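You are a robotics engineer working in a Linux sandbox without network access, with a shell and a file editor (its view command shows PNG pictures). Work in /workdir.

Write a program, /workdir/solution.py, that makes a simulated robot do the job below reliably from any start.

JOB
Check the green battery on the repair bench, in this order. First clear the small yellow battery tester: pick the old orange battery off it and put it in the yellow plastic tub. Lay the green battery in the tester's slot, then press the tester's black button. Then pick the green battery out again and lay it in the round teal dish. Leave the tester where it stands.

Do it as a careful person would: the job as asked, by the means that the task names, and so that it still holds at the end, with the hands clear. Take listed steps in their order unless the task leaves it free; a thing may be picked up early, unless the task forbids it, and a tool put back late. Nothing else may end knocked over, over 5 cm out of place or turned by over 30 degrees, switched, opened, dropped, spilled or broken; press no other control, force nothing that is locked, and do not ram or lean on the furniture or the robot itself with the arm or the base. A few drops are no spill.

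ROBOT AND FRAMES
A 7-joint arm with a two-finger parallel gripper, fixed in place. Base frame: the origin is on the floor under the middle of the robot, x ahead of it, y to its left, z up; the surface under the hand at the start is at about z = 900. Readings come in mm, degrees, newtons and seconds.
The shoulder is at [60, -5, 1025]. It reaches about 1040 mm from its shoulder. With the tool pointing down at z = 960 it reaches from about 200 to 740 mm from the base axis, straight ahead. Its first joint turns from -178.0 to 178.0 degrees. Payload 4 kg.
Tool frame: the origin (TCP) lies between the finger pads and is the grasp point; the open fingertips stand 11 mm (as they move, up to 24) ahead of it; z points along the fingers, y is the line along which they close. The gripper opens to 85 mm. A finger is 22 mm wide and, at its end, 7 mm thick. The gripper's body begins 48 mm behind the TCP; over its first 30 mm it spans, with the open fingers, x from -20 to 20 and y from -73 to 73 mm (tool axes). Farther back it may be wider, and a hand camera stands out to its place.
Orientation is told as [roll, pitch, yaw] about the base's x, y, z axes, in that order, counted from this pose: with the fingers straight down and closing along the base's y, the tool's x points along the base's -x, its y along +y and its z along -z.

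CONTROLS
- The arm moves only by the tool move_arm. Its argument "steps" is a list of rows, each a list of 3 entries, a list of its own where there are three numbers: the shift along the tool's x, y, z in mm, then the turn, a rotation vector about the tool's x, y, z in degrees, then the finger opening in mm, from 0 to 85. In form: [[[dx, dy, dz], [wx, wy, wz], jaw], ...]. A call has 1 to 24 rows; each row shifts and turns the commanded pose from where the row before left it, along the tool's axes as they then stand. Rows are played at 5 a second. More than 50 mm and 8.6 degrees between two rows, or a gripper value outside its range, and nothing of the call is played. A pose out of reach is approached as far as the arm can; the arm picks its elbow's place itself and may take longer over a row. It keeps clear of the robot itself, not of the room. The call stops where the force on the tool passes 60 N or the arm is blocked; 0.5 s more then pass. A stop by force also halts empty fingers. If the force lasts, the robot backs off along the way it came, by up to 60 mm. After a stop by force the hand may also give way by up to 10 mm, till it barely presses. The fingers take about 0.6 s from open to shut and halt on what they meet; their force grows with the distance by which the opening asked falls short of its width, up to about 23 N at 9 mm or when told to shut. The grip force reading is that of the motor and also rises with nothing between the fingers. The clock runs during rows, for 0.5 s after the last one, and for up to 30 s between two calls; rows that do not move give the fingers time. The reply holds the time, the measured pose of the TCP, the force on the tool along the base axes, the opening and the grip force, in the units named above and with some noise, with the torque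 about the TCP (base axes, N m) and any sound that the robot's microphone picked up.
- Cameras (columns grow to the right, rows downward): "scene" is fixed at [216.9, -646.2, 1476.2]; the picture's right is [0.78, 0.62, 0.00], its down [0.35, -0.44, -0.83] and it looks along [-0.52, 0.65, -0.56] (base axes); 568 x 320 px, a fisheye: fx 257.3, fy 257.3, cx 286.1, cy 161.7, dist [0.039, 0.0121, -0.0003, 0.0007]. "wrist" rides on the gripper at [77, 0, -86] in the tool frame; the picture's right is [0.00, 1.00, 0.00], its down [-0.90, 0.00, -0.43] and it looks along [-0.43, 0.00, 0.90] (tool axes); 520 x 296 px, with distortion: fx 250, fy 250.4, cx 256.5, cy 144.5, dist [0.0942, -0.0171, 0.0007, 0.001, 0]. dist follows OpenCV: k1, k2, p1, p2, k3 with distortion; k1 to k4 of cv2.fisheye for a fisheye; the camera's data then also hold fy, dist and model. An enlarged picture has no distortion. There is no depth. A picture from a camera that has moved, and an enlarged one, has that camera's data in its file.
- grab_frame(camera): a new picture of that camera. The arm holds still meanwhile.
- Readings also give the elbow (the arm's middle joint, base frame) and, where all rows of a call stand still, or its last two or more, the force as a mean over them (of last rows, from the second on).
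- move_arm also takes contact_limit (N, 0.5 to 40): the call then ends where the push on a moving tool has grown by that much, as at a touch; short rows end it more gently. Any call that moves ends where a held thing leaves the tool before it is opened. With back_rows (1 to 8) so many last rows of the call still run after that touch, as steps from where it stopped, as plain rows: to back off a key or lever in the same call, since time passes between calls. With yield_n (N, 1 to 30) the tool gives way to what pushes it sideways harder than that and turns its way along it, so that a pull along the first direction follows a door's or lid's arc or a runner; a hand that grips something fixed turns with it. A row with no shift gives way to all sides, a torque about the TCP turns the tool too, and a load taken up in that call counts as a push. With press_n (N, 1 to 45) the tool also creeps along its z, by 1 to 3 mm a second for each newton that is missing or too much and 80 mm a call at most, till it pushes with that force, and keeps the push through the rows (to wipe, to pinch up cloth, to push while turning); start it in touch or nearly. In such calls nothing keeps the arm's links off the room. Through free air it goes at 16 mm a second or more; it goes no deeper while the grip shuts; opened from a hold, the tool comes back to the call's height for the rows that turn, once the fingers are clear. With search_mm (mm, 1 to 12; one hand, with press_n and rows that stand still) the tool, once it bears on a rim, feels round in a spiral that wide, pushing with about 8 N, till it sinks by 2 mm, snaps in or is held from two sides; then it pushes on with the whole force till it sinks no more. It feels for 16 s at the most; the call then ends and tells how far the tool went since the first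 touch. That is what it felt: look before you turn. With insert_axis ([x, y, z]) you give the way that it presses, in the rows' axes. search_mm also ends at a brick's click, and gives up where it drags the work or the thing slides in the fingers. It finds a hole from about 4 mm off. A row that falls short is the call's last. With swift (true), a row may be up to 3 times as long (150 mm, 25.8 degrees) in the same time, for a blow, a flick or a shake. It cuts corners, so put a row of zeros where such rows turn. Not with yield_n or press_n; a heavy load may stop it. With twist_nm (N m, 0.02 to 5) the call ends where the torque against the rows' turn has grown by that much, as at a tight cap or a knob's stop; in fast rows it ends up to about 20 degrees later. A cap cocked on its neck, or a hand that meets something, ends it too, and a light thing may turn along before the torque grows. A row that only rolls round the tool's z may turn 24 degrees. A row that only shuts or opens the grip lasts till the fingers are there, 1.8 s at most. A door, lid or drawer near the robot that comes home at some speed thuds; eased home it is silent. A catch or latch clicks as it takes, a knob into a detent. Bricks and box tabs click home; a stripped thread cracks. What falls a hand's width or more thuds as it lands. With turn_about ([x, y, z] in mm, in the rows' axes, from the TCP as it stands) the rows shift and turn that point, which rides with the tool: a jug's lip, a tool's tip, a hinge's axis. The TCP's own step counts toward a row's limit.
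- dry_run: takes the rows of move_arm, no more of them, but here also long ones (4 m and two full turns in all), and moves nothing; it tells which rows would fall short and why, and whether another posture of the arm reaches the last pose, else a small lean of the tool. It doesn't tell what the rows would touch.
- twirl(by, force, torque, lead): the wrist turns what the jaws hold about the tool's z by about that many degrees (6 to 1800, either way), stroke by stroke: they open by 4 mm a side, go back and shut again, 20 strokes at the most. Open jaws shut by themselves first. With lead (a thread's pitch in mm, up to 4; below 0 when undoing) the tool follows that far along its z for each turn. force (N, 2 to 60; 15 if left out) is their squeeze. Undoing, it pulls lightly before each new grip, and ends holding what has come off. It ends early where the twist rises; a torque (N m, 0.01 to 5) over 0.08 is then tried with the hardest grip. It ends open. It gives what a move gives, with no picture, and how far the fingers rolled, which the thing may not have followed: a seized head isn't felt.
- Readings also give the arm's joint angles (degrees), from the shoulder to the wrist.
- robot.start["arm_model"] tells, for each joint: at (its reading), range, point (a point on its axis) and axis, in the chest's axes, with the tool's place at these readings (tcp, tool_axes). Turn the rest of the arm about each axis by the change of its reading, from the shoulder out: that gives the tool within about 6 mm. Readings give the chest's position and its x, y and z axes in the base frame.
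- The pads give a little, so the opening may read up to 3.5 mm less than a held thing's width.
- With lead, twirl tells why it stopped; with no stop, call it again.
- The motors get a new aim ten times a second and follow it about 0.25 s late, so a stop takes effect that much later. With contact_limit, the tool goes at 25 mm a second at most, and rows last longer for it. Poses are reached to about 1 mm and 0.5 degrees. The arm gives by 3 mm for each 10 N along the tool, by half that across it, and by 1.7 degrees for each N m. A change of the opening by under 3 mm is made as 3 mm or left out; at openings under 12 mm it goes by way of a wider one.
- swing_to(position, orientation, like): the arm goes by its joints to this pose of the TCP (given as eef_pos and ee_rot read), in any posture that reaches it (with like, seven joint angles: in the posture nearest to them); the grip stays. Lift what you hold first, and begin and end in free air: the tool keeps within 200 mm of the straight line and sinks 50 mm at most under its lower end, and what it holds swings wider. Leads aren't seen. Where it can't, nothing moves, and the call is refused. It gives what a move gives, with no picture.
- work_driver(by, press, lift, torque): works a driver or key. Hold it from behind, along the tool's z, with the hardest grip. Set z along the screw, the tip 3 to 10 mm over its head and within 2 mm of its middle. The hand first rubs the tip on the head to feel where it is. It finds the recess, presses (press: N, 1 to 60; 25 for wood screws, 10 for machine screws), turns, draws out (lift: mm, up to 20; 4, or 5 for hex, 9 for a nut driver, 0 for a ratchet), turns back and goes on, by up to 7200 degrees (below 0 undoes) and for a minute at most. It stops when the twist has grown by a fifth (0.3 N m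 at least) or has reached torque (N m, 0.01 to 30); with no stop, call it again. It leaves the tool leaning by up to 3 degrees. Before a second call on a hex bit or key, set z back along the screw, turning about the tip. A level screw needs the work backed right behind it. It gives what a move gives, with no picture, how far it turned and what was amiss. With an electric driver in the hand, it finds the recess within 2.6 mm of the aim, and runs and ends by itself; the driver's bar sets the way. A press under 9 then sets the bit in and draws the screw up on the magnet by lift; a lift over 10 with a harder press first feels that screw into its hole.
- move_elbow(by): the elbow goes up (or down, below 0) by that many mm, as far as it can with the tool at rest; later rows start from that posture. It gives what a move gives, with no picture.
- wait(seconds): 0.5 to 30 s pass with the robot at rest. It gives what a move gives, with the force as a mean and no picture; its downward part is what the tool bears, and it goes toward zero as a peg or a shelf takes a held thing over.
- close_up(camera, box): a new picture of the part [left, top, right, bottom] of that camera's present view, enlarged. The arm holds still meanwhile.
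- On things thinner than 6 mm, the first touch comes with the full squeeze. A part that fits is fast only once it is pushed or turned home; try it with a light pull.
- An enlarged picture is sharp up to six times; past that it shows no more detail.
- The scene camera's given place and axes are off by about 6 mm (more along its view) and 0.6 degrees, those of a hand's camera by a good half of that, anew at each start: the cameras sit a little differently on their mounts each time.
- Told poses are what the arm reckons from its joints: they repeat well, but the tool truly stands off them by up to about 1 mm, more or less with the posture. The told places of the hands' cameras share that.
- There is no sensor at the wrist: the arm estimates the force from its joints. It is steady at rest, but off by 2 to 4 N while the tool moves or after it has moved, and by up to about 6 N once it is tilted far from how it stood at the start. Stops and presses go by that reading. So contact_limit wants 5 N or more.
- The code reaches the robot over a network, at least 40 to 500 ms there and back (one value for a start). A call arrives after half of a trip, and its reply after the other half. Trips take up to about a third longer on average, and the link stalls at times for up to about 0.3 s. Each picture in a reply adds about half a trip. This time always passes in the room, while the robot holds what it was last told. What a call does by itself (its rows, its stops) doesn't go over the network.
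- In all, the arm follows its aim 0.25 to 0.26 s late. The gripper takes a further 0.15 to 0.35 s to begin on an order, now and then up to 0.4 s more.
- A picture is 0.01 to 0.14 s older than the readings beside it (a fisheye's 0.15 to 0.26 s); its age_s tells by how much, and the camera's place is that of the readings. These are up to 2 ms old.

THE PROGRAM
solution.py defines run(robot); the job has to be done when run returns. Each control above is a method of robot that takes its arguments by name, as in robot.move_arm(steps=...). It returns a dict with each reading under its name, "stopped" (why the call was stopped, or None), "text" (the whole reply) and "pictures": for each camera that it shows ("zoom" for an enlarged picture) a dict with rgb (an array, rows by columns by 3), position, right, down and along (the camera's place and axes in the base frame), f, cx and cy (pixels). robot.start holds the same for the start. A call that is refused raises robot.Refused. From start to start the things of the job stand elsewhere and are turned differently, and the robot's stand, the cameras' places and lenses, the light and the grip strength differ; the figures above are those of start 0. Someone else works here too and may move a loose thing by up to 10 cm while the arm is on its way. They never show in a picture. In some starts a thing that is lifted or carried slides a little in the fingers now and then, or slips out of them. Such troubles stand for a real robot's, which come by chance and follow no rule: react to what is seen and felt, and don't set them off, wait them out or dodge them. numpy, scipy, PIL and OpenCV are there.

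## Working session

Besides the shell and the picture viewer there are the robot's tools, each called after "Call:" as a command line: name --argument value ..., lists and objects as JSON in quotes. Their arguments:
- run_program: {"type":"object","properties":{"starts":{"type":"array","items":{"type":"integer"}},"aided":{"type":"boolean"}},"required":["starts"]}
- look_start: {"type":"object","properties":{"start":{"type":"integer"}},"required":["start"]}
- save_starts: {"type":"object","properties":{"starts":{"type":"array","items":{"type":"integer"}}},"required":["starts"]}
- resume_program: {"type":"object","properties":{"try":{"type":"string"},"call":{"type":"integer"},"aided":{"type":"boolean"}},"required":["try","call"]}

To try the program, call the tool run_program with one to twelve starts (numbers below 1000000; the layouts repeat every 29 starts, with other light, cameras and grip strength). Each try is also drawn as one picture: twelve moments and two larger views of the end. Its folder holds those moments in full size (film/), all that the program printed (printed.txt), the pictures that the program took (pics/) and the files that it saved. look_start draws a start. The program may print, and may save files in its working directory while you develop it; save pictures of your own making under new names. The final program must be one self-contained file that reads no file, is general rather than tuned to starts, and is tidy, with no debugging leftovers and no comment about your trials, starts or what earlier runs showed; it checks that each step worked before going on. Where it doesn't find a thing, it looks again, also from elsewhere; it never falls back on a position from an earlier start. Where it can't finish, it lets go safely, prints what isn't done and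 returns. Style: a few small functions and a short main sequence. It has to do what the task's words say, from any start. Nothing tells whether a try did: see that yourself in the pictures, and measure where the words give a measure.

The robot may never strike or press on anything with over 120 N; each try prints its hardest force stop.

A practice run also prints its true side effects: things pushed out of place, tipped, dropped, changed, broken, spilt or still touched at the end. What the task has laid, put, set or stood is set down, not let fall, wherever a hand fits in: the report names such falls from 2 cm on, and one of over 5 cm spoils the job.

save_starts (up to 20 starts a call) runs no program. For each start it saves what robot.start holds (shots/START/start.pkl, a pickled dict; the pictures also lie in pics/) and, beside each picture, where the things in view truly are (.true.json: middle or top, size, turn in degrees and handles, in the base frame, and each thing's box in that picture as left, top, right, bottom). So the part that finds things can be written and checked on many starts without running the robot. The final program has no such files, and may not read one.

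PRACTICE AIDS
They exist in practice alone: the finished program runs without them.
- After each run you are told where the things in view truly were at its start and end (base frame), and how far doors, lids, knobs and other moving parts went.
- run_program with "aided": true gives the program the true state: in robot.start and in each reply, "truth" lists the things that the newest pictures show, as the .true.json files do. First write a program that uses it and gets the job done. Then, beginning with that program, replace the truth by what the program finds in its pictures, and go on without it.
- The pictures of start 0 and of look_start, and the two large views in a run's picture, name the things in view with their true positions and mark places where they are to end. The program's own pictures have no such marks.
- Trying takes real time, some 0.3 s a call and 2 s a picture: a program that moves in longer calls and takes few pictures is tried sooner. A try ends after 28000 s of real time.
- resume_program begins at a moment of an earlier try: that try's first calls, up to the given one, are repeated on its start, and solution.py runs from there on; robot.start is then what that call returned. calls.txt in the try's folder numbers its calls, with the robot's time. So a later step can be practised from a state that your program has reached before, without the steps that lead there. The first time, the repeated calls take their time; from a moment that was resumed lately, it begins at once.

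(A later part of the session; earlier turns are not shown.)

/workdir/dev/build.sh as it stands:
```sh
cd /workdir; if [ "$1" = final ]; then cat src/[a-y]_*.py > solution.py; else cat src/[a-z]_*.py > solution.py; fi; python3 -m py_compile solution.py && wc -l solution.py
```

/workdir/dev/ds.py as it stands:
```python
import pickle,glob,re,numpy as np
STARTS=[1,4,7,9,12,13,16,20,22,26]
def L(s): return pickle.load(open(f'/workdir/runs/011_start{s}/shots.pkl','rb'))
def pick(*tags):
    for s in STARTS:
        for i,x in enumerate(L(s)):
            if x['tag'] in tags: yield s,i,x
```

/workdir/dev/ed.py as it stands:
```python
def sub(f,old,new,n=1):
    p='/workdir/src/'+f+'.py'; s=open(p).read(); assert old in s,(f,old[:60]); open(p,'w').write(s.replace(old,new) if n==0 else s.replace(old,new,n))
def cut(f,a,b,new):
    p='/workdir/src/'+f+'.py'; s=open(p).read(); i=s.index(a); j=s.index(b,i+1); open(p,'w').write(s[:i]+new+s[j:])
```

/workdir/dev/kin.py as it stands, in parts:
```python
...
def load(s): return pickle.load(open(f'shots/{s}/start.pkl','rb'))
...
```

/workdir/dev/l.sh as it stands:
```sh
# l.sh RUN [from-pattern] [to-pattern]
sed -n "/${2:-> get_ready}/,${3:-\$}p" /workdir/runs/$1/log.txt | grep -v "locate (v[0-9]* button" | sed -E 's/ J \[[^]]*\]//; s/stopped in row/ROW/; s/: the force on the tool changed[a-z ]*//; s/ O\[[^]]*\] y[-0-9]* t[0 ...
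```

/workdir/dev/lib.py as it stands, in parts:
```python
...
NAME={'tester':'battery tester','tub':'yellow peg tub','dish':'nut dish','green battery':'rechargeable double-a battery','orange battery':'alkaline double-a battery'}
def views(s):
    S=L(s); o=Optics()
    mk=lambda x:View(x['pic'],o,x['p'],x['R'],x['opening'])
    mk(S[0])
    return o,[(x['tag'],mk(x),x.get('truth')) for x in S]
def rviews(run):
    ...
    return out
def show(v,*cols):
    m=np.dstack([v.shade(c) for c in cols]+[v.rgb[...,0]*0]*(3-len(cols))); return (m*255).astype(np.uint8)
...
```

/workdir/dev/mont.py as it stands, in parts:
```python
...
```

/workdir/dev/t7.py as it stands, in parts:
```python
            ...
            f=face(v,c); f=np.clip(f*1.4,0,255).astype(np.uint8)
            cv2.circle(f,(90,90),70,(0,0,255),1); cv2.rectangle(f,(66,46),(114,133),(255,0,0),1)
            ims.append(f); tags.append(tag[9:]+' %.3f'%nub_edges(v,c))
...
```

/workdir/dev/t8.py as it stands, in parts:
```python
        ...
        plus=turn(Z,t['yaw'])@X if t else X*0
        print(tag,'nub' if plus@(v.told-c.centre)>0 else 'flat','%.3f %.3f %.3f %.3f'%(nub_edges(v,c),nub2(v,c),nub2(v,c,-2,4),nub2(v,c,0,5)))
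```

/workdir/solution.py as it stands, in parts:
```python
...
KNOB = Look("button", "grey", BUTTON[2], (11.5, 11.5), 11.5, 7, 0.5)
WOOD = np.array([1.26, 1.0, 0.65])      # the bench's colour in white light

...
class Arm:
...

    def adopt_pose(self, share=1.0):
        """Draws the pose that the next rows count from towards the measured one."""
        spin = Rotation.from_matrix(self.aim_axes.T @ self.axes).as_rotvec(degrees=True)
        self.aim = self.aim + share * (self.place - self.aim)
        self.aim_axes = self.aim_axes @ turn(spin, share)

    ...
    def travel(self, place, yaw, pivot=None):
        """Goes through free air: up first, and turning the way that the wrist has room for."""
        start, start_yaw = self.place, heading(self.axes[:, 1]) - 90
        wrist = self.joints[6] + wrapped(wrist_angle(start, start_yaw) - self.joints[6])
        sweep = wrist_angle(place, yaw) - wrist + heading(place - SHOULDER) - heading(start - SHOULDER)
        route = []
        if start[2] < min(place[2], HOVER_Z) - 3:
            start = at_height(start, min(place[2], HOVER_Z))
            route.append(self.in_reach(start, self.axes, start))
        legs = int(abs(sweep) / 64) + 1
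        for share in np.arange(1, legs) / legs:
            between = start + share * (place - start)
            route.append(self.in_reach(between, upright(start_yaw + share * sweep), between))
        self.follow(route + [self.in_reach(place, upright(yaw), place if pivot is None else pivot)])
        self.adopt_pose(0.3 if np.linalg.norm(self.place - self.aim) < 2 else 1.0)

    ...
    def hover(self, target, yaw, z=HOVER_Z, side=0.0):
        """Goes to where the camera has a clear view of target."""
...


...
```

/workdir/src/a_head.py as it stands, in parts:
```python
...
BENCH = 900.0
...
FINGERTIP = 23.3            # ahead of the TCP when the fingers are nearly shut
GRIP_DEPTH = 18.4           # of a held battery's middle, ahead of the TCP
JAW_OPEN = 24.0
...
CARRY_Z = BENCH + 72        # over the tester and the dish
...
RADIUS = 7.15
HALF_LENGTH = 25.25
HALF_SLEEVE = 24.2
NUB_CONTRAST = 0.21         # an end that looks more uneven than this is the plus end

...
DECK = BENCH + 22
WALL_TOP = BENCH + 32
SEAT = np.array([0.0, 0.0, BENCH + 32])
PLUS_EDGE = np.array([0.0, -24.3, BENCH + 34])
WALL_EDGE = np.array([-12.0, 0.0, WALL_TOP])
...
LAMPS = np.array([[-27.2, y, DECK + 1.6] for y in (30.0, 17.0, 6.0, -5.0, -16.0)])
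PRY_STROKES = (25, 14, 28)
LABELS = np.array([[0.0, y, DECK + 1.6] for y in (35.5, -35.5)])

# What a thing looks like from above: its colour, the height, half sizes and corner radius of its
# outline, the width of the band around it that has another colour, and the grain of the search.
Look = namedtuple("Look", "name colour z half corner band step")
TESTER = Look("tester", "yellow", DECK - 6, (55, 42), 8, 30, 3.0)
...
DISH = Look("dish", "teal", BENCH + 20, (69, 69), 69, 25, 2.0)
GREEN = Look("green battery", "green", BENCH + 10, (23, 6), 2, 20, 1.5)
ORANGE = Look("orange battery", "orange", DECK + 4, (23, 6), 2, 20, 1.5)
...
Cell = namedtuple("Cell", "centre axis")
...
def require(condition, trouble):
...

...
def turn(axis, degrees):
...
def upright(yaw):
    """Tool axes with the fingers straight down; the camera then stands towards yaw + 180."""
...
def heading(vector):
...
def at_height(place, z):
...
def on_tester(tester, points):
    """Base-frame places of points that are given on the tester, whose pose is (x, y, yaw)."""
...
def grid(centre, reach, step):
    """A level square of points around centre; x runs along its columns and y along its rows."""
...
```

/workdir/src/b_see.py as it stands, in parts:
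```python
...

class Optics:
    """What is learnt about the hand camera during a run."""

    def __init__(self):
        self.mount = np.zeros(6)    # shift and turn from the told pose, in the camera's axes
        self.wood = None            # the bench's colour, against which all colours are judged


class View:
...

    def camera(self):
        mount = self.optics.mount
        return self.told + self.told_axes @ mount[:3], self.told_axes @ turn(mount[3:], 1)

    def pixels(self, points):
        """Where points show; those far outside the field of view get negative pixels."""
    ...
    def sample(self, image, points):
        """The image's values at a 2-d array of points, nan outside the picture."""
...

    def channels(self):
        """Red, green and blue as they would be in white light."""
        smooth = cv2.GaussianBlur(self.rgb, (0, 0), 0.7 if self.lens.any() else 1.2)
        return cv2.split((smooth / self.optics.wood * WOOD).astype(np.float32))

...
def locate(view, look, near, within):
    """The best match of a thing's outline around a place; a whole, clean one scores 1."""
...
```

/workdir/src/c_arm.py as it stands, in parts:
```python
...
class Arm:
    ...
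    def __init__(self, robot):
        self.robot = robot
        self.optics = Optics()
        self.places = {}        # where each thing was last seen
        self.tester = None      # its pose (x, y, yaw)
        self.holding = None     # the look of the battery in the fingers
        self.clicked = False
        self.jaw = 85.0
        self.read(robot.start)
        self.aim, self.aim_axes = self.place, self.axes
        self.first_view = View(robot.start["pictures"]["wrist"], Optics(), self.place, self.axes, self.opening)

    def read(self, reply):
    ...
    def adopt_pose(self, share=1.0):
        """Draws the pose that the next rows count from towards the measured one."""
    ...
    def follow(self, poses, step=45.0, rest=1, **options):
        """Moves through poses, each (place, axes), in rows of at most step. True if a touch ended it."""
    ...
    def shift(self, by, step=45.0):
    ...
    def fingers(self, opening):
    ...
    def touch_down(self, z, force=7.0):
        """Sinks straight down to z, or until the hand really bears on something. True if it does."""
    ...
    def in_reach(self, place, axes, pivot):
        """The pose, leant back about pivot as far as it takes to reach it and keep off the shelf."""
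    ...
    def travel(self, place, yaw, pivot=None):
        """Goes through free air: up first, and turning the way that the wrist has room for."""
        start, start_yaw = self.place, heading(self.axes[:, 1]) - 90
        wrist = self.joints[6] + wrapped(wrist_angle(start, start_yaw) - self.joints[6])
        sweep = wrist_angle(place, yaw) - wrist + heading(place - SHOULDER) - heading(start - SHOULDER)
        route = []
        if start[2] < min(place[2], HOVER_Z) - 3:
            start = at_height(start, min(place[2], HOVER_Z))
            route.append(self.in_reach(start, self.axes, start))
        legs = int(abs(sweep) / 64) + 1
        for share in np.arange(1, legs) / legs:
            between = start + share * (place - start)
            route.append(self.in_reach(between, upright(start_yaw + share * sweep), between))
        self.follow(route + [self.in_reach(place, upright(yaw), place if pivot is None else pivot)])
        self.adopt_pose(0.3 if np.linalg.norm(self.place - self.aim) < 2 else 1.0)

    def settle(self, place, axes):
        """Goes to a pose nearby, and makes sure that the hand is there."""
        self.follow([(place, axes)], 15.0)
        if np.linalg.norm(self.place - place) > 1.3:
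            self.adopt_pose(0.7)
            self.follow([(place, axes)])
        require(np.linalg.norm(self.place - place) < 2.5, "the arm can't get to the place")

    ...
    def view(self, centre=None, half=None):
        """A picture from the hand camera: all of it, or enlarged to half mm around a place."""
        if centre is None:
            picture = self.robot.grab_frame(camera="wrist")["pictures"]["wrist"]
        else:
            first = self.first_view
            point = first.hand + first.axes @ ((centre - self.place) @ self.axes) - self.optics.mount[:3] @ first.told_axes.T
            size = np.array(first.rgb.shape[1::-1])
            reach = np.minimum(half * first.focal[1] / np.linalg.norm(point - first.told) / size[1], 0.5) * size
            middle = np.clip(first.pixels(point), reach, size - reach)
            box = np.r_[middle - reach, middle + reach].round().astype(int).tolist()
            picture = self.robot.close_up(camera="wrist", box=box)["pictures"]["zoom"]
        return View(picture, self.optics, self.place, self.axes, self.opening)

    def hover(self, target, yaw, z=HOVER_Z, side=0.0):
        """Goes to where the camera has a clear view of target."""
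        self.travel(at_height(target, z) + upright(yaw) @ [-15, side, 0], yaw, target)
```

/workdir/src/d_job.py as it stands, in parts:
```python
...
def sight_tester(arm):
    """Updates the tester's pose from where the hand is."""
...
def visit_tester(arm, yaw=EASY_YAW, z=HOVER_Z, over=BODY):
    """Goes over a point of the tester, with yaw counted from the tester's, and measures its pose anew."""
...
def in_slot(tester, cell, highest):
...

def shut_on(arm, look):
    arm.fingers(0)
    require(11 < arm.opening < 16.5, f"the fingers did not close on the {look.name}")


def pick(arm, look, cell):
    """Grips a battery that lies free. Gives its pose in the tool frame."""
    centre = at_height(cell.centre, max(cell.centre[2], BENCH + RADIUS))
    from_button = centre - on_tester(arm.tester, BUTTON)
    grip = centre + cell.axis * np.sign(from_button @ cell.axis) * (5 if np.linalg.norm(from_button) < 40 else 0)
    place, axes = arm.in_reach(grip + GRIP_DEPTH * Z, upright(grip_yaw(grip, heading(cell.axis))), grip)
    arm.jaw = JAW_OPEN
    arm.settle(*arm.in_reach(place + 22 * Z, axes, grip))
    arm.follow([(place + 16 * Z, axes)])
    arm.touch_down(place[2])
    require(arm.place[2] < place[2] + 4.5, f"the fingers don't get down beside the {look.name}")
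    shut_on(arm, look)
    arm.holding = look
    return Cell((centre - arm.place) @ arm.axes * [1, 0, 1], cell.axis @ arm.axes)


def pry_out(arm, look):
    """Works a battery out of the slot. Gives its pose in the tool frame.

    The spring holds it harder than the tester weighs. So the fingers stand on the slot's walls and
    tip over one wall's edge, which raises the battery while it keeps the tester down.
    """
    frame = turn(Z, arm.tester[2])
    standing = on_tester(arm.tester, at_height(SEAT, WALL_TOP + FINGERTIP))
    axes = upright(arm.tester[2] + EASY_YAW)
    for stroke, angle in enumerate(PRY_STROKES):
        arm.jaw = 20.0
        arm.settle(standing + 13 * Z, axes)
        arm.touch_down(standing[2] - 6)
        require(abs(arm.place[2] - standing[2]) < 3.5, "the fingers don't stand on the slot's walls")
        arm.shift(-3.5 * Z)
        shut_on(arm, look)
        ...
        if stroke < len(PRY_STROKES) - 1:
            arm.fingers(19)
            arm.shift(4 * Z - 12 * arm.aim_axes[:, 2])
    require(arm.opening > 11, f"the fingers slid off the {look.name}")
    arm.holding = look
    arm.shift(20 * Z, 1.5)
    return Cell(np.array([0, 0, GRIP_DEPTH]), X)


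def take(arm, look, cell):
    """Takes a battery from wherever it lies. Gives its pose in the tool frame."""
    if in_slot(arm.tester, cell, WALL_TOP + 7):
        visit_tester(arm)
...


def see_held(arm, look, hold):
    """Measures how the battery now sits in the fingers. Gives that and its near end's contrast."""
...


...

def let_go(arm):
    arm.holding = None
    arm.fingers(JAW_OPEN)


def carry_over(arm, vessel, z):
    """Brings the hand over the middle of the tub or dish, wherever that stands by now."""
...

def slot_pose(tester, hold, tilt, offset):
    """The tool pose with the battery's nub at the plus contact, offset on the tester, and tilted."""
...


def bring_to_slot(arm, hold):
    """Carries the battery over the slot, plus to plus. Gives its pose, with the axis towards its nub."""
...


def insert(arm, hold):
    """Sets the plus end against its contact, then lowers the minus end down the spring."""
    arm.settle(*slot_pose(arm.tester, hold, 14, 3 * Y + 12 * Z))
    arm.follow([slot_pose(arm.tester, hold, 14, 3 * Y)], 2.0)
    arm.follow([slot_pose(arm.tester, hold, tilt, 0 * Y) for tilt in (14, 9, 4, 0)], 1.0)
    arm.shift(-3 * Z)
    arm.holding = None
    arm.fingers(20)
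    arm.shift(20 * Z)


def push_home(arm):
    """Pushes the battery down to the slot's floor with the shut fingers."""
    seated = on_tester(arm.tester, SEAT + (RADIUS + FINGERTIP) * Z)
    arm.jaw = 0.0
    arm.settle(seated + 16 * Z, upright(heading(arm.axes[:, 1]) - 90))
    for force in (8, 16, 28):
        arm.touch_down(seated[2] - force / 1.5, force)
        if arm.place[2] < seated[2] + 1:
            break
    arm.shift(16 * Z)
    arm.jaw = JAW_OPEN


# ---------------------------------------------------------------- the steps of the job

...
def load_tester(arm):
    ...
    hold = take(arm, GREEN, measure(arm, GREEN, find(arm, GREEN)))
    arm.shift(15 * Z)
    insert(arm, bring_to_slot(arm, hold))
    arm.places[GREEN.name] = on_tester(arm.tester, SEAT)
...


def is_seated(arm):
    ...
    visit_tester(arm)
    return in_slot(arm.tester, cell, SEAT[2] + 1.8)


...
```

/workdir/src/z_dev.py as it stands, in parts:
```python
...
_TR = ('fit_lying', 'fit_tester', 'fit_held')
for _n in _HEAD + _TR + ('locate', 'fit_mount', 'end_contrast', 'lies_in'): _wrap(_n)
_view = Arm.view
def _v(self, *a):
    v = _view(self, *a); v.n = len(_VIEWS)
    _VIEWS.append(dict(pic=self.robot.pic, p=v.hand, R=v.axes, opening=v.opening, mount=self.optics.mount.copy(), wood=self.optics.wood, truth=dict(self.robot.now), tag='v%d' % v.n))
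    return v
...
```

View /workdir/dev/m.png

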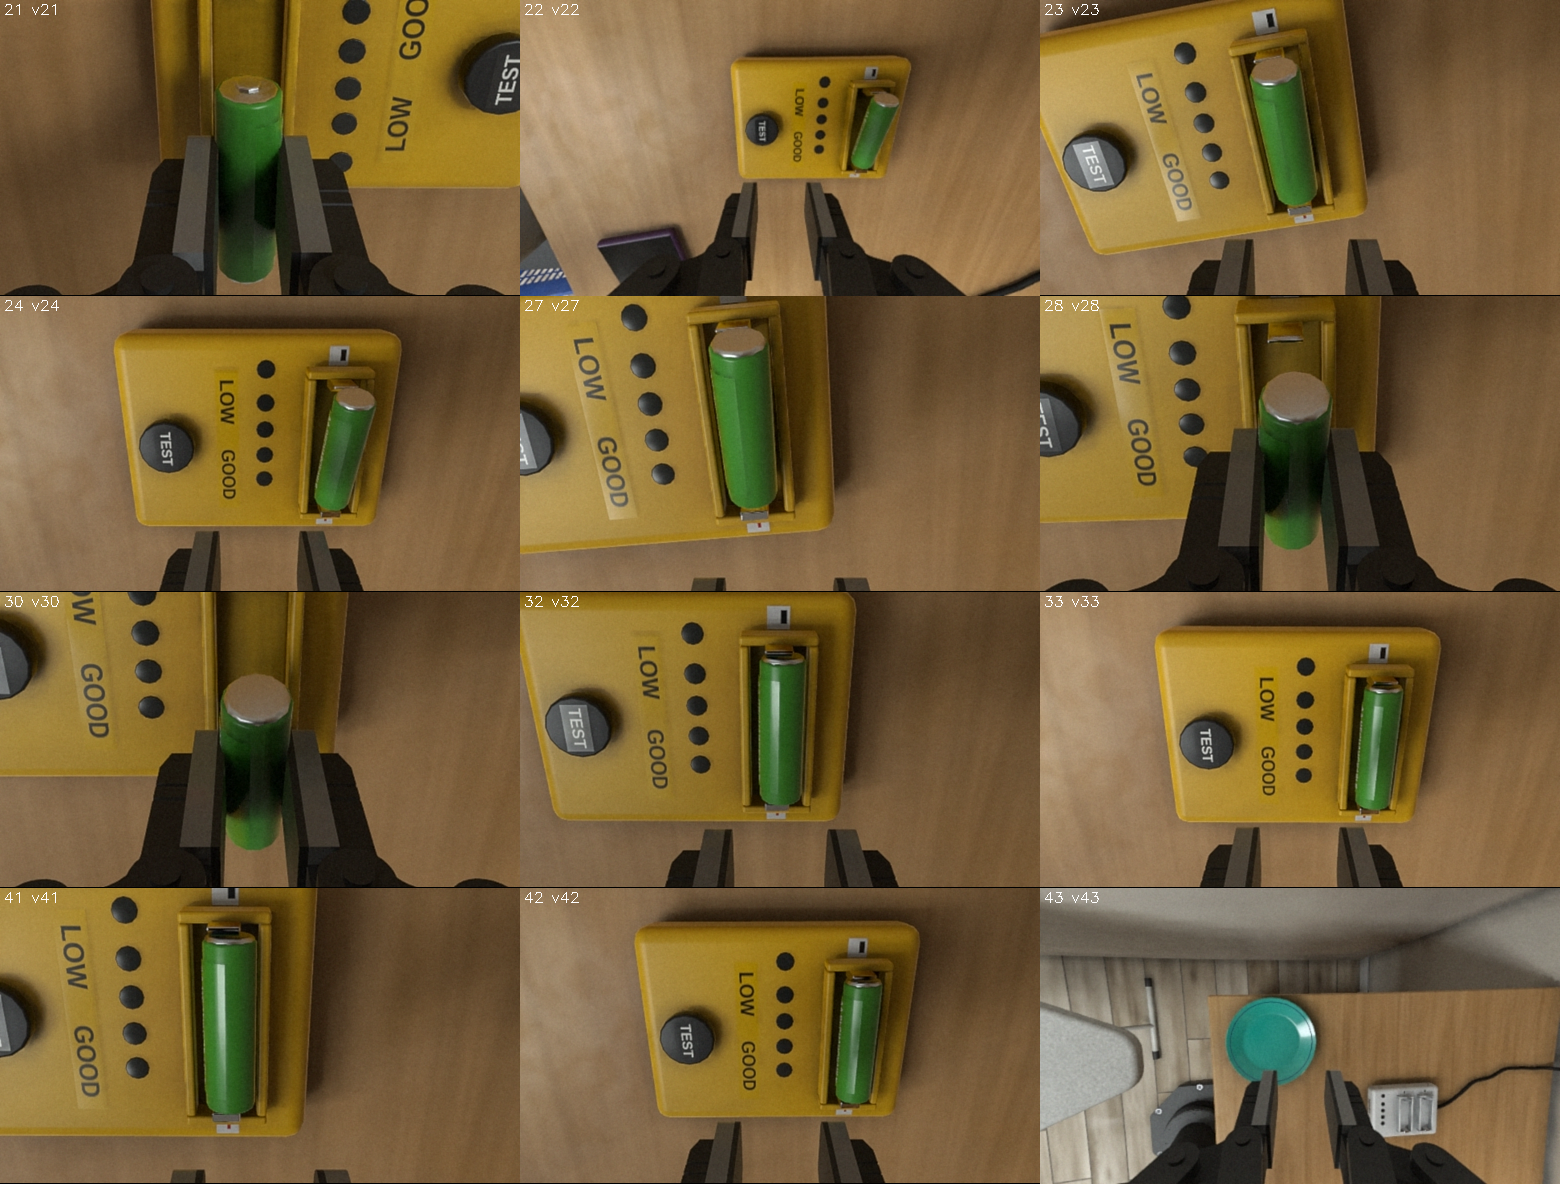

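```bash
cd /workdir; cat > dev/pry.py <<'E'
import sys,glob,re,numpy as np
for d in sorted(sum([glob.glob('/workdir/runs/%s_start*'%a) for a in sys.argv[1:]],[])):
    L=open(d+'/log.txt').read().split('\n'); on=False; out=''
    for l in L:
        if l.startswith('= fit_tester') and '[' in l.split('|')[0]: T=[float(x) for x in l.split('[')[1].split(']')[0].split()]
        if l.startswith('> pry_out'): on=True; out=''; continue
        if on and not l.startswith('  #') : 
            on=False; print(d.split('/')[-1][4:],out,l[:20] if l.startswith('!!') else ''); continue
        if on:
            m=re.match(r'\s+#\d+ move (\d+) (\S*) \[(.*?)\] \[(.*?)\] F \[(.*?)\] o (\S+)',l)
            p=eval(m.group(3)); r=eval(m.group(4)); F=eval(m.group(5)); o=float(m.group(6))
            if o<16 and abs(r[0])<3: out+=' | x%+.1f z%.1f F%.0f o%.1f'%(p[0]-T[0],p[2],F[2],o)
            elif o<16: out+=' >%d F%.0f o%.1f'%(r[0],F[2],o)
    
E
python3 dev/pry.py 014 015; python3 dev/mont.py runs/015_start5 '[0,1,2,3,4,5]'; grep 'locate.*tester' runs/015_start5/log.txt | head -12
```

```text
start1  | x-0.0 z956.1 F10 o13.7 >25 F6 o13.2 | x-0.5 z956.2 F8 o14.3 >14 F8 o14.3 | x-0.8 z956.2 F9 o14.0 >28 F0 o14.0 >28 F1 o14.0 
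start10  | x+1.4 z955.5 F4 o13.6 >25 F2 o12.8 | x+1.2 z955.4 F6 o14.4 >14 F0 o14.4 | x+1.0 z955.1 F7 o14.1 >28 F0 o14.1 >28 F-2 o14.1 
start16  | x+0.8 z956.0 F6 o13.3 >25 F6 o12.4 | x+0.3 z955.6 F7 o14.3 >14 F6 o14.3 | x-0.1 z955.4 F8 o13.9 >28 F6 o13.9 >28 F-0 o13.9 
start9  | x+0.5 z956.3 F5 o13.6 >25 F6 o12.8 | x-0.0 z956.1 F7 o13.9 >14 F3 o13.9 | x-0.2 z955.9 F7 o13.9 >28 F3 o13.9 >27 F-0 o13.9 
start0  | x+0.6 z956.2 F7 o13.6 >25 F1 o0.0 !! the arm was stopp
start0  | x+1.5 z956.2 F7 o13.6 >24 F6 o13.3 | x-0.3 z956.1 F8 o13.9 >14 F5 o13.9 | x-0.3 z956.1 F7 o13.9 >27 F3 o13.9 >27 F-2 o13.9 
start11  | x+0.7 z956.0 F6 o13.5 >25 F4 o13.2 | x+0.0 z956.0 F7 o14.5 >14 F4 o14.5 | x+0.1 z956.1 F8 o14.0 >28 F4 o14.0 >27 F-2 o14.0 
start14  | x+1.0 z956.2 F5 o13.7 >25 F2 o12.0 | x-1.1 z956.2 F7 o14.4 >14 F3 o13.9 | x-0.4 z956.2 F6 o13.9 >28 F3 o13.9 >27 F-1 o13.9 
start15  | x+1.0 z956.2 F8 o13.3 >25 F1 o0.0 !! the arm was stopp
start17  | x+1.0 z956.7 F9 o13.6 >25 F5 o12.4 | x+0.8 z956.7 F7 o14.5 >14 F6 o14.5 | x+1.1 z956.6 F9 o13.9 >28 F7 o13.9 >27 F0 o13.9 
start2  | x+0.7 z956.7 F6 o13.6 >25 F4 o12.9 | x+0.9 z956.7 F6 o14.3 >14 F6 o14.3 | x-0.3 z956.7 F7 o13.9 >27 F2 o13.9 >27 F-2 o13.9 
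start3  | x+0.8 z956.5 F8 o13.6 >25 F6 o13.2 | x-0.6 z956.7 F8 o14.4 >14 F7 o14.4 | x-0.5 z956.4 F8 o14.0 >28 F-0 o13.6 >28 F-0 o13.6 
start6  | x+1.0 z956.3 F7 o13.7 >25 F5 o11.5 | x-0.2 z956.1 F6 o14.0 >14 F7 o14.0 | x-1.1 z956.0 F8 o14.0 >27 F3 o14.0 >27 F-1 o14.0 
start6  | x+0.8 z956.0 F7 o13.7 >25 F4 o12.9 | x+0.4 z956.0 F5 o14.3 >13 F5 o14.3 | x-0.9 z955.8 F7 o14.0 >28 F1 o14.0 >28 F-1 o14.0 
start8  | x+0.3 z956.6 F7 o13.1 >25 F4 o13.1 | x+1.0 z956.2 F6 o14.4 >14 F4 o14.4 | x-0.9 z956.2 F6 o14.1 >28 F-1 o14.1 >28 F-2 o14.1 
75 None
= locate (v0 tester) -> ([519. 209. 916.] 5 0.0617) | 
= locate (v0 tester) -> ([519. 207. 916.] 5 0.0621) | 
= locate (v1 tester) -> ([372.2 353.9 916. ] 140 2.68e-07) | 
= locate (v1 tester) -> ([375. 355. 916.] 130 3.28e-07) | 
= locate (v2 tester) -> ([ 185.1 -323.3  916. ] 100 3.65e-07) | 
= locate (v2 tester) -> ([ 387. -370.  916.] 15 0.023) | 
= locate (v3 tester) -> ([515.5 202.  916. ] 175 0.304) | 
= locate (v3 tester) -> ([516. 203. 916.] 175 0.301) | 
= locate (v4 tester) -> ([520.7 204.8 916. ] 5 0.0452) | 
= locate (v4 tester) -> ([522. 206. 916.] 5 0.0413) | 
= locate (v5 tester) -> ([252.7 578.6 916. ] 45 0.00359) | 
= locate (v5 tester) -> ([254. 574. 916.] 45 0.00344) | 
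```

View /workdir/dev/m.png

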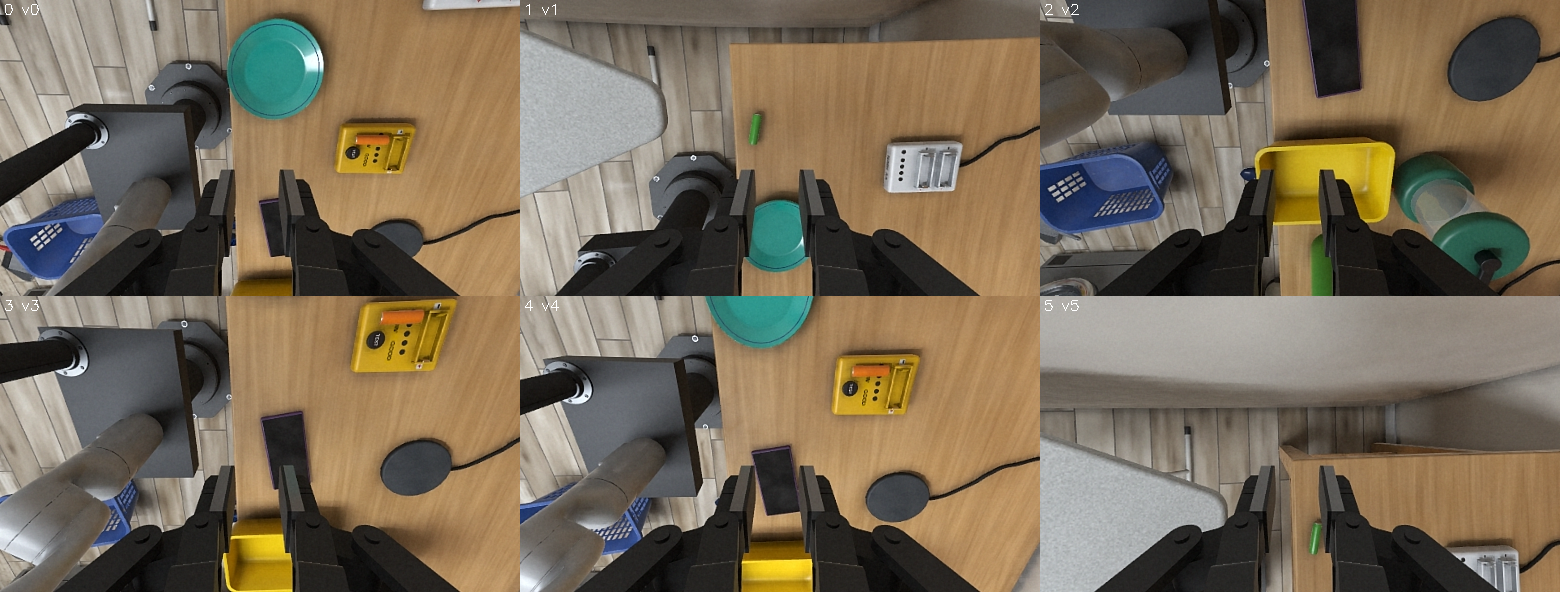

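```bash
cd /workdir/dev; sed -i 's/nub_edges(v,c)/end_contrast(v,c)/; s/(66,46),(114,133)/(66,70),(114,130)/' t7.py t8.py; python3 t7.py 015; bash l.sh 015_start6 '> load_tester' '/> press/' | grep 'fit_\|^>' | cut -c1-150
```

```text
> load_tester
= fit_lying (green) -> (([320.79 323.23 909.42] [0.7 0.71 0.04]) 0.966) | G[320,323,907] y45 t0 T[470,210,917] y-90 t0
> pick
= fit_held (v18 green) -> (([ 0.77 1.44 18.25] [ 1. -0. -0.04]) 0.791) | G[320,322,922] y45 t3 T[470,210,917] y-90 t0
= fit_tester (v19) -> [501.05 209.73 0.32] | G[500,224,951] y-90 t3 T[470,210,917] y-90 t0
= fit_held (v20 green) -> (([ 2.81 -0.11 18.32] [ 1. -0. -0.03]) 0.879) | G[500,224,951] y-90 t3 T[470,210,917] y-90 t0
> insert
> push_home
= fit_lying (green) -> (([502.47 212.74 940.09] [-0. 0.95 0.31]) 0.958) | G[502,213,939] y-90 t18 T[470,210,917] y-90 t0
= fit_tester (v23) -> [501.14 209.89 0.43] | G[502,213,939] y-90 t18 T[470,210,917] y-90 t0
> load_tester
= fit_lying (green) -> (([502.49 212.66 940.29] [0. 0.95 0.31]) 0.953) | G[502,213,939] y-90 t18 T[470,210,917] y-90 t0
> pick
= fit_held (v27 green) -> (([ 0.05 0.37 17.26] [ 0.95 0. -0.32]) 0.847) | G[502,213,955] y-90 t18 T[470,210,917] y-90 t0
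= fit_tester (v28) -> [501.13 209.61 0.47] | G[500,194,953] y-90 t18 T[470,210,917] y-90 t0
= fit_held (v29 green) -> (([-0.09 0.23 17.23] [ 0.95 0. -0.32]) 0.847) | G[500,194,953] y-90 t18 T[470,210,917] y-90 t0
> insert
> push_home
= fit_lying (green) -> (([501.02 211.99 933.92] [-0.01 1. 0.03]) 0.921) | G[501,211,932] y-89 t1 T[471,211,917] y-89 t0
= fit_tester (v32) -> [501.78 211.06 0.86] | G[501,211,932] y-89 t1 T[471,211,917] y-89 t0
> load_tester
= fit_lying (green) -> (([501.18 211.56 933.06] [-0.01 1. 0.03]) 0.906) | G[501,211,932] y-89 t1 T[471,211,917] y-89 t0
= fit_tester (v36) -> [501.76 211.18 0.86] | G[501,211,932] y-89 t1 T[471,211,917] y-89 t0
> pry_out
= fit_held (v37 green) -> (([ 1.12 -0.53 19.29] [ 1. 0. -0.04]) 0.867) | G[497,211,973] y-89 t54 T[474,211,917] y-90 t0
= fit_tester (v38) -> [504.63 210.72 0.86] | G[500,197,953] y-89 t26 T[474,211,917] y-90 t0
= fit_held (v39 green) -> (([ 0.61 0.13 19.65] [ 1. 0. -0.03]) 0.874) | G[500,197,953] y-89 t26 T[474,211,917] y-90 t0
> insert
> push_home
= fit_lying (green) -> (([504.31 211.41 933.74] [-0.02 1. 0.02]) 0.952) | G[504,211,932] y-89 t24 T[474,211,917] y-90 t0
= fit_tester (v42) -> [504.98 210.66 0.8 ] | G[504,211,932] y-89 t24 T[474,211,917] y-90 t0
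> press_button
```

View /workdir/dev/m.png

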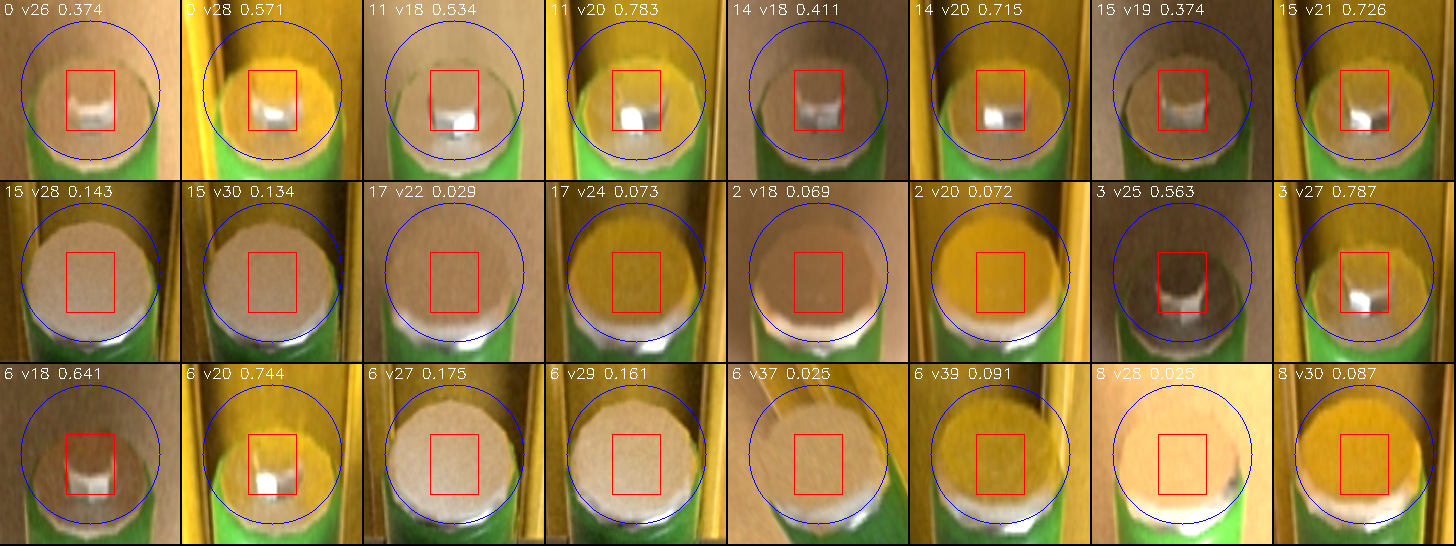

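```bash
cd /workdir/dev; cat > t9.py <<'E'
from lib import *
for run in ('015_start6','015_start15'):
    V=rviews(run)
    offs=np.array([(v.told-v.hand)@v.axes for v in V]); m=np.median(offs,axis=0)
    R0=V[0].axes.T@V[0].told_axes
    for i,v in enumerate(V[14:32]):
        print(i+14,'zoom' if not v.lens.any() else 'full',offs[i+14]-m,Rotation.from_matrix(R0.T@v.axes.T@v.told_axes).as_rotvec(degrees=True),v.middle,v.focal)
    break
E
python3 t9.py; sed -n 20,30p ../runs/015_start6/calls.txt | cut -c1-200
```

```text
14 zoom [-0.4   0.43 -0.  ] [-0.12 -0.15  0.01] [257.9 245. ] [585.2 585.2]
15 full [-0.   -0.09 -0.16] [-0.12 -0.11 -0.05] [256.5 144.5] [250.  250.4]
16 full [1.18 0.61 0.04] [-0.2  -0.05 -0.01] [256.5 144.5] [250.  250.4]
17 zoom [ 0.46  0.99 -0.2 ] [-0.18 -0.15 -0.  ] [256.9 216.8] [587.8 587.8]
18 zoom [ 0.62  1.   -0.23] [-0.16 -0.11  0.02] [255.9  74.5] [575.3 575.3]
19 zoom [ 2.91 -1.39  0.14] [-0.27  0.17  0.08] [190.3 160.6] [374.7 374.7]
20 zoom [ 3.11 -1.59  0.14] [-0.29  0.17  0.07] [249.5  80.6] [570.6 570.6]
21 full [ 0.   -0.12  0.11] [-0.07 -0.12  0.03] [256.5 144.5] [250.  250.4]
22 zoom [-0.2  -0.22  0.01] [-0.05 -0.08 -0.02] [252.6 182.5] [510.9 510.9]
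23 zoom [-0.3  -0.37  0.21] [-0.05 -0.09 -0.03] [256.5 188. ] [425.5 425.5]
24 full [ 0.25 -0.07  0.14] [-0.15 -0.09  0.  ] [256.5 144.5] [250.  250.4]
25 full [ 0.01 -0.06 -0.13] [-0.09 -0.02  0.  ] [256.5 144.5] [250.  250.4]
26 zoom [ 0.07  0.15 -0.37] [-0.12 -0.01 -0.01] [255.8 215. ] [582.9 582.9]
27 zoom [-0.05  0.16  0.  ] [-0.1  -0.06 -0.01] [254.8  73.9] [571. 571.]
28 zoom [-0.21 -0.02 -0.06] [-0.13 -0.1  -0.05] [323.9 159.8] [372.4 372.4]
29 zoom [-0.11 -0.01  0.04] [-0.13 -0.1  -0.05] [253.7  76.2] [570.6 570.6]
30 full [ 0.05  0.13 -0.03] [-0.09 -0.06  0.01] [256.5 144.5] [250.  250.4]
31 zoom [-0.05 -0.29  0.07] [-0.06 -0.08  0.03] [259.3 183.3] [507.6 507.6]
20 30.5 s close_up
21 33.3 s move_arm
22 33.4 s grab_frame
23 36.9 s move_arm
24 36.9 s grab_frame
25 38.2 s move_arm
26 38.3 s close_up
27 39.8 s move_arm
28 40.8 s move_arm
29 43.8 s move_arm
30 45.4 s move_arm
```

```bash
cd /workdir/dev; cat > e2.py <<'E'
from ed import *
cut('b_see','class Optics:','    def camera(self):','''def told_pose(picture):
    return np.array(picture["position"], float), np.array([picture[k] for k in ("right", "down", "along")]).T


class Optics:
    """What is learnt about the hand camera during a run."""

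    def __init__(self, picture, hand, axes):
        told, told_axes = told_pose(picture)
        self.seat = (told - hand) @ axes        # its told place and axes in the tool frame
        self.seat_axes = axes.T @ told_axes
        self.mount = np.zeros(6)                # its true shift and turn from there, in its own axes
        self.wood = None                        # the bench's colour, against which all colours are judged


class View:
    """One picture, with its geometry and the pose of the hand that it was taken from."""

    def __init__(self, picture, optics, opening):
        self.optics, self.opening = optics, opening
        self.rgb = picture["rgb"].astype(np.float32)
        self.told, self.told_axes = told_pose(picture)
        self.axes = self.told_axes @ optics.seat_axes.T
        self.hand = self.told - self.axes @ optics.seat
        self.focal = np.array([picture["f"], picture.get("fy", picture["f"])])
        self.middle = np.array([picture["cx"], picture["cy"]])
        self.lens = np.array(picture.get("dist", np.zeros(5)), float)

''')
sub('b_see','    def channels(self):','''    def box_around(self, point, half):
        """The part of the picture that shows half mm around a point, which is given in the tool frame."""
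        size = np.array(self.rgb.shape[1::-1])
        reach = size * min(half * self.focal[1] / np.linalg.norm(point - self.optics.seat) / size[1], 0.5)
        middle = np.clip(self.pixels(self.hand + self.axes @ point), reach, size - reach)
        return np.r_[middle - reach, middle + reach].round().astype(int).tolist()

    def bench_colour(self):
        """The commonest colour on the bench beyond the hand."""
        colours = self.sample(self.rgb, grid(at_height(self.hand + 130 * X, BENCH), 130, 4.0)).reshape(-1, 3)
        colours = colours[colours.sum(axis=1) > 30]
        for _ in range(2):
            tints = colours / colours.sum(axis=1, keepdims=True)
            oddness = np.linalg.norm(tints - np.median(tints, axis=0), axis=1)
            colours = colours[oddness <= np.percentile(oddness, 70)]
        return np.median(colours, axis=0)

    def channels(self):''')
sub('c_arm','        self.optics = Optics()\n','')
sub('c_arm','''        self.first_view = View(robot.start["pictures"]["wrist"], Optics(), self.place, self.axes, self.opening)
''','''        self.optics = Optics(robot.start["pictures"]["wrist"], self.place, self.axes)
        self.full_view = View(robot.start["pictures"]["wrist"], self.optics, self.opening)
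''')
cut('c_arm','            first = self.first_view','    def hover','''            box = self.full_view.box_around((centre - self.place) @ self.axes, half)
            picture = self.robot.close_up(camera="wrist", box=box)["pictures"]["zoom"]
        return View(picture, self.optics, self.opening)

''')
sub('c_arm','''        self.follow(route + [self.in_reach(place, upright(yaw), place if pivot is None else pivot)])
        self.adopt_pose''','''        self.follow(route + [self.in_reach(place, upright(yaw), place if pivot is None else pivot)], rest=3)
        if np.linalg.norm(self.place - self.aim) > 1:
            self.follow([], rest=4)
        self.adopt_pose''')
sub('c_arm','''        self.follow([(place, axes)], 15.0)
        if np.linalg.norm(self.place - place) > 1.3:
            self.adopt_pose(0.7)
            self.follow([(place, axes)])''','''        self.follow([(place, axes)], 15.0, rest=3)
        if np.linalg.norm(self.place - place) > 1:
            self.adopt_pose(0.7)
            self.follow([(place, axes)], rest=2)''')
sub('d_job','''    arm.fingers(JAW_OPEN)
    body = find''','''    arm.fingers(JAW_OPEN)
    arm.optics.wood = arm.view().bench_colour()
    body = find''')
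sub('a_head','NUB_CONTRAST = 0.21','NUB_CONTRAST = 0.27')
sub('a_head','PLUS_EDGE = np.array([0.0, -24.3, BENCH + 34])','PLUS_CONTACT = np.array([0.0, -24.7, BENCH + 32])')
sub('a_head','PRY_STROKES = (25, 14, 28)\n','')
sub('a_head','\n# What a thing looks like','PRY_STROKES = (15, 22, 28)  # how far the hand tips, stroke by stroke, to raise a battery out of the slot\n\n# What a thing looks like')
sub('a_head','GRIP_DEPTH = 18.4','FINGER_HALF_WIDTH = 11.0\nGRIP_DEPTH = 18.4')
cut('d_job','def slot_pose','def bring_to_slot','''def slot_pose(tester, hold, tilt, gap, rise):
    """The tool pose with the battery tilted nub down, and the nub gap short of the plus contact.

    It lies rise over the lowest pose that the slot's walls and floor allow.
    """
    axes = upright(tester[2] + 90 * np.sign(hold.axis[0]))
    axes = turn(turn(Z, tester[2]) @ X, tilt + np.degrees(np.arcsin((axes @ hold.axis)[2]))) @ axes
    nub = axes @ (hold.centre + HALF_LENGTH * hold.axis)
    lowest = max(WALL_TOP + np.abs(axes[2]) @ [FINGER_HALF_WIDTH, 0, FINGERTIP], SEAT[2] - nub[2])
    return at_height(on_tester(tester, PLUS_CONTACT + gap * Y) - nub, lowest + rise), axes


''')
cut('d_job','def insert','# ---------------------------------------------------------------- the steps','''def insert(arm, hold):
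    """Sets the plus end against its contact, then lowers the minus end down the spring."""
    arm.settle(*slot_pose(arm.tester, hold, tilt=20, gap=3.5, rise=13))
    way = ((20, 3.5, 1), (19, -1, 1), (13, -1.5, 1), (5, -1.5, 0), (4, -1.5, -1.5))
    arm.follow([slot_pose(arm.tester, hold, tilt, gap, rise) for tilt, gap, rise in way], 1.5)
    let_go(arm, 20)
    arm.shift(20 * Z)


def push_home(arm):
    """Pushes the battery down with the shut fingers. Tells whether it reached the slot's floor."""
    seated = on_tester(arm.tester, SEAT + (RADIUS + FINGERTIP) * Z)
    arm.jaw = 0.0
    arm.settle(seated + 16 * Z, upright(heading(arm.axes[:, 1]) - 90))
    for force in (8, 16, 28):
        arm.touch_down(seated[2] - force / 1.5, force)
        depth = arm.place[2] - seated[2]
        if depth < 1:
            break
    arm.shift(16 * Z)
    arm.jaw = JAW_OPEN
    return abs(depth) < 2


''')
cut('d_job','def shut_on','def pick','''def shut_on(arm, look):
    arm.fingers(0)
    require(11 < arm.opening < 16.5, f"the fingers did not close on the {look.name}")
    arm.holding = look


def let_go(arm, opening=JAW_OPEN):
    arm.holding = None
    arm.fingers(opening)


''')
sub('d_job','''def let_go(arm):
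    arm.holding = None
    arm.fingers(JAW_OPEN)


''','')
sub('d_job','''    shut_on(arm, look)
    arm.holding = look
    return Cell((centre''','''    shut_on(arm, look)
    return Cell((centre''')
sub('d_job','place[2] + 4.5','place[2] + 3.5')
sub('d_job','''            arm.fingers(19)
''','''            let_go(arm, 19)
''')
sub('d_job','''    require(arm.opening > 11, f"the fingers slid off the {look.name}")
    arm.holding = look
    arm.shift(20 * Z, 1.5)
''','''    arm.shift(14 * Z, 1.5)
''')
cut('d_job','    if in_slot(arm.tester, cell, WALL_TOP + 7):','def see_held','''    if cell.centre[2] < DECK:
        return pick(arm, look, cell)
    if not sight_tester(arm):
        visit_tester(arm)
    if not in_slot(arm.tester, cell, WALL_TOP + 20):
        return pick(arm, look, cell)
    hold = pry_out(arm, look) if cell.centre[2] < WALL_TOP + 6 else pick(arm, look, cell)
    arm.travel(on_tester(arm.tester, at_height(SEAT, CARRY_Z)), heading(arm.axes[:, 1]) - 90)
    require(sight_tester(arm), f"the tester may have come up with the {look.name}")
    return hold


''')
sub('d_job','''    arm.shift(15 * Z)
    insert''','''    arm.shift(max(BENCH + 42 - arm.aim[2], 0) * Z)
    insert''')
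sub('d_job','''    push_home(arm)
    return is_seated(arm)''','''    return push_home(arm) and is_seated(arm)''')
sub('d_job','SEAT[2] + 1.8)','SEAT[2] + 4)')
sub('z_dev',"wood=self.optics.wood,","wood=self.optics.wood, seat=(self.optics.seat, self.optics.seat_axes),")
sub('z_dev',"'lies_in')","'lies_in', 'is_seated')")
E
python3 e2.py; cat > fixlib.py <<'E'
s=open('lib.py').read()
i=s.index('def views(s)'); j=s.index('def show')
s=s[:i]+'''def _mk(S):
    out=[]
    for x in S:
        o=Optics(S[0]['pic'],S[0]['p'],S[0]['R'])
        if 'seat' in x: o.seat,o.seat_axes=x['seat']
        o.wood=x.get('wood'); o.mount=x.get('mount',np.zeros(6)); v=View(x['pic'],o,x['opening']); v.truth=x.get('truth'); v.tag=x['tag']; out.append(v)
    return out
def rviews(run):
    return _mk(pickle.load(open(f'/workdir/runs/{run}/shots.pkl','rb')))
'''+s[j:]
open('lib.py','w').write(s)
E
python3 fixlib.py; cat > t10.py <<'E'
from lib import *
for d in sorted(glob.glob('/workdir/runs/01[45]_*')):
    V=rviews(d.split('/')[-1]); v=V[0]; w=v.bench_colour(); old=v.optics.wood
    sc=[]
    for ww in (old,w):
        v.optics.wood=ww; sc.append([locate(v,l,v.hand,330).score for l in (TESTER,DISH,GREEN,ORANGE)])
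    print(d.split('/')[-1],old,w,(w/w[1])/(old/old[1]),np.array(sc[0]),np.array(sc[1]))
E
python3 t10.py
```

```text
014_start1 [144. 117.  80.] [147.29 113.2   72.74] [1.06 1.   0.94] [0.99 0.8  0.   0.99] [1.   0.85 0.   0.95]
014_start10 [187. 148. 108.] [188.45 145.12  97.43] [1.03 1.   0.92] [0.97 0.06 0.95 0.91] [0.98 0.08 0.98 0.86]
014_start16 [135. 104.  76.] [128.42  97.66  67.75] [1.01 1.   0.95] [0.97 0.   0.97 0.96] [0.99 0.   0.98 0.96]
014_start9 [162. 125.  87.] [161.93 121.49  77.71] [1.03 1.   0.92] [1.   0.02 0.   0.97] [1.   0.05 0.   0.93]
015_start0 [182. 143.  96.] [179.68 137.96  87.05] [1.02 1.   0.94] [0.98 0.   0.98 0.93] [0.99 0.   0.98 0.91]
015_start11 [179. 149. 108.] [181.89 149.07 101.73] [1.02 1.   0.94] [0.97 0.   0.97 0.92] [0.98 0.   0.98 0.89]
015_start14 [138. 109.  77.] [144.71 112.    75.63] [1.02 1.   0.96] [0.95 0.   0.97 0.95] [0.97 0.   0.98 0.91]
015_start15 [136. 106.  72.] [135.29 103.91  67.29] [1.01 1.   0.95] [1.   0.   0.99 0.95] [1.   0.   0.99 0.93]
015_start17 [136. 107.  77.] [135.12 103.3   70.32] [1.03 1.   0.95] [0.77 0.   0.96 0.96] [0.79 0.   0.98 0.93]
015_start2 [192. 149. 102.] [194.29 148.05  95.77] [1.02 1.   0.94] [0.96 0.   0.97 0.86] [0.98 0.   0.98 0.78]
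015_start3 [174. 137.  94.] [172.06 132.93  87.68] [1.02 1.   0.96] [0.99 0.   0.98 0.92] [0.99 0.   0.99 0.89]
015_start5 [138. 122.  91.] [157.16 123.22  83.  ] [1.13 1.   0.9 ] [0.06 0.65 0.   1.  ] [1.   0.86 0.   0.87]
015_start6 [166. 135.  94.] [164.6  132.4   87.68] [1.01 1.   0.95] [0.98 0.   0.98 0.88] [0.99 0.   0.98 0.87]
015_start8 [220. 174. 115.] [219.19 168.46 104.76] [1.03 1.   0.94] [0.95 0.01 0.98 0.84] [0.96 0.03 0.99 0.76]
```

```bash
cd /workdir/dev; cat > e3.py <<'E'
from ed import *
sub('a_head','[1.26, 1.0, 0.65])      #','[1.29, 1.0, 0.61])      #')
sub('d_job','arm.travel(on_tester(arm.tester, at_height(SEAT, CARRY_Z)), heading(arm.axes[:, 1]) - 90)','arm.hover(on_tester(arm.tester, SEAT), arm.yaw(), CARRY_Z)')
sub('d_job','heading(arm.axes[:, 1]) - 90','arm.yaw()',0)
sub('c_arm','self.place, heading(self.axes[:, 1]) - 90','self.place, self.yaw()')
sub('c_arm','    def adopt_pose','''    def yaw(self):
        return heading(self.axes[:, 1]) - 90

    def adopt_pose''')
E
python3 e3.py; cd ..; bash dev/build.sh; python3 -m pyflakes solution.py 2>&1 | head
```

```text
989 solution.py
python3.13: No module named pyflakes
```

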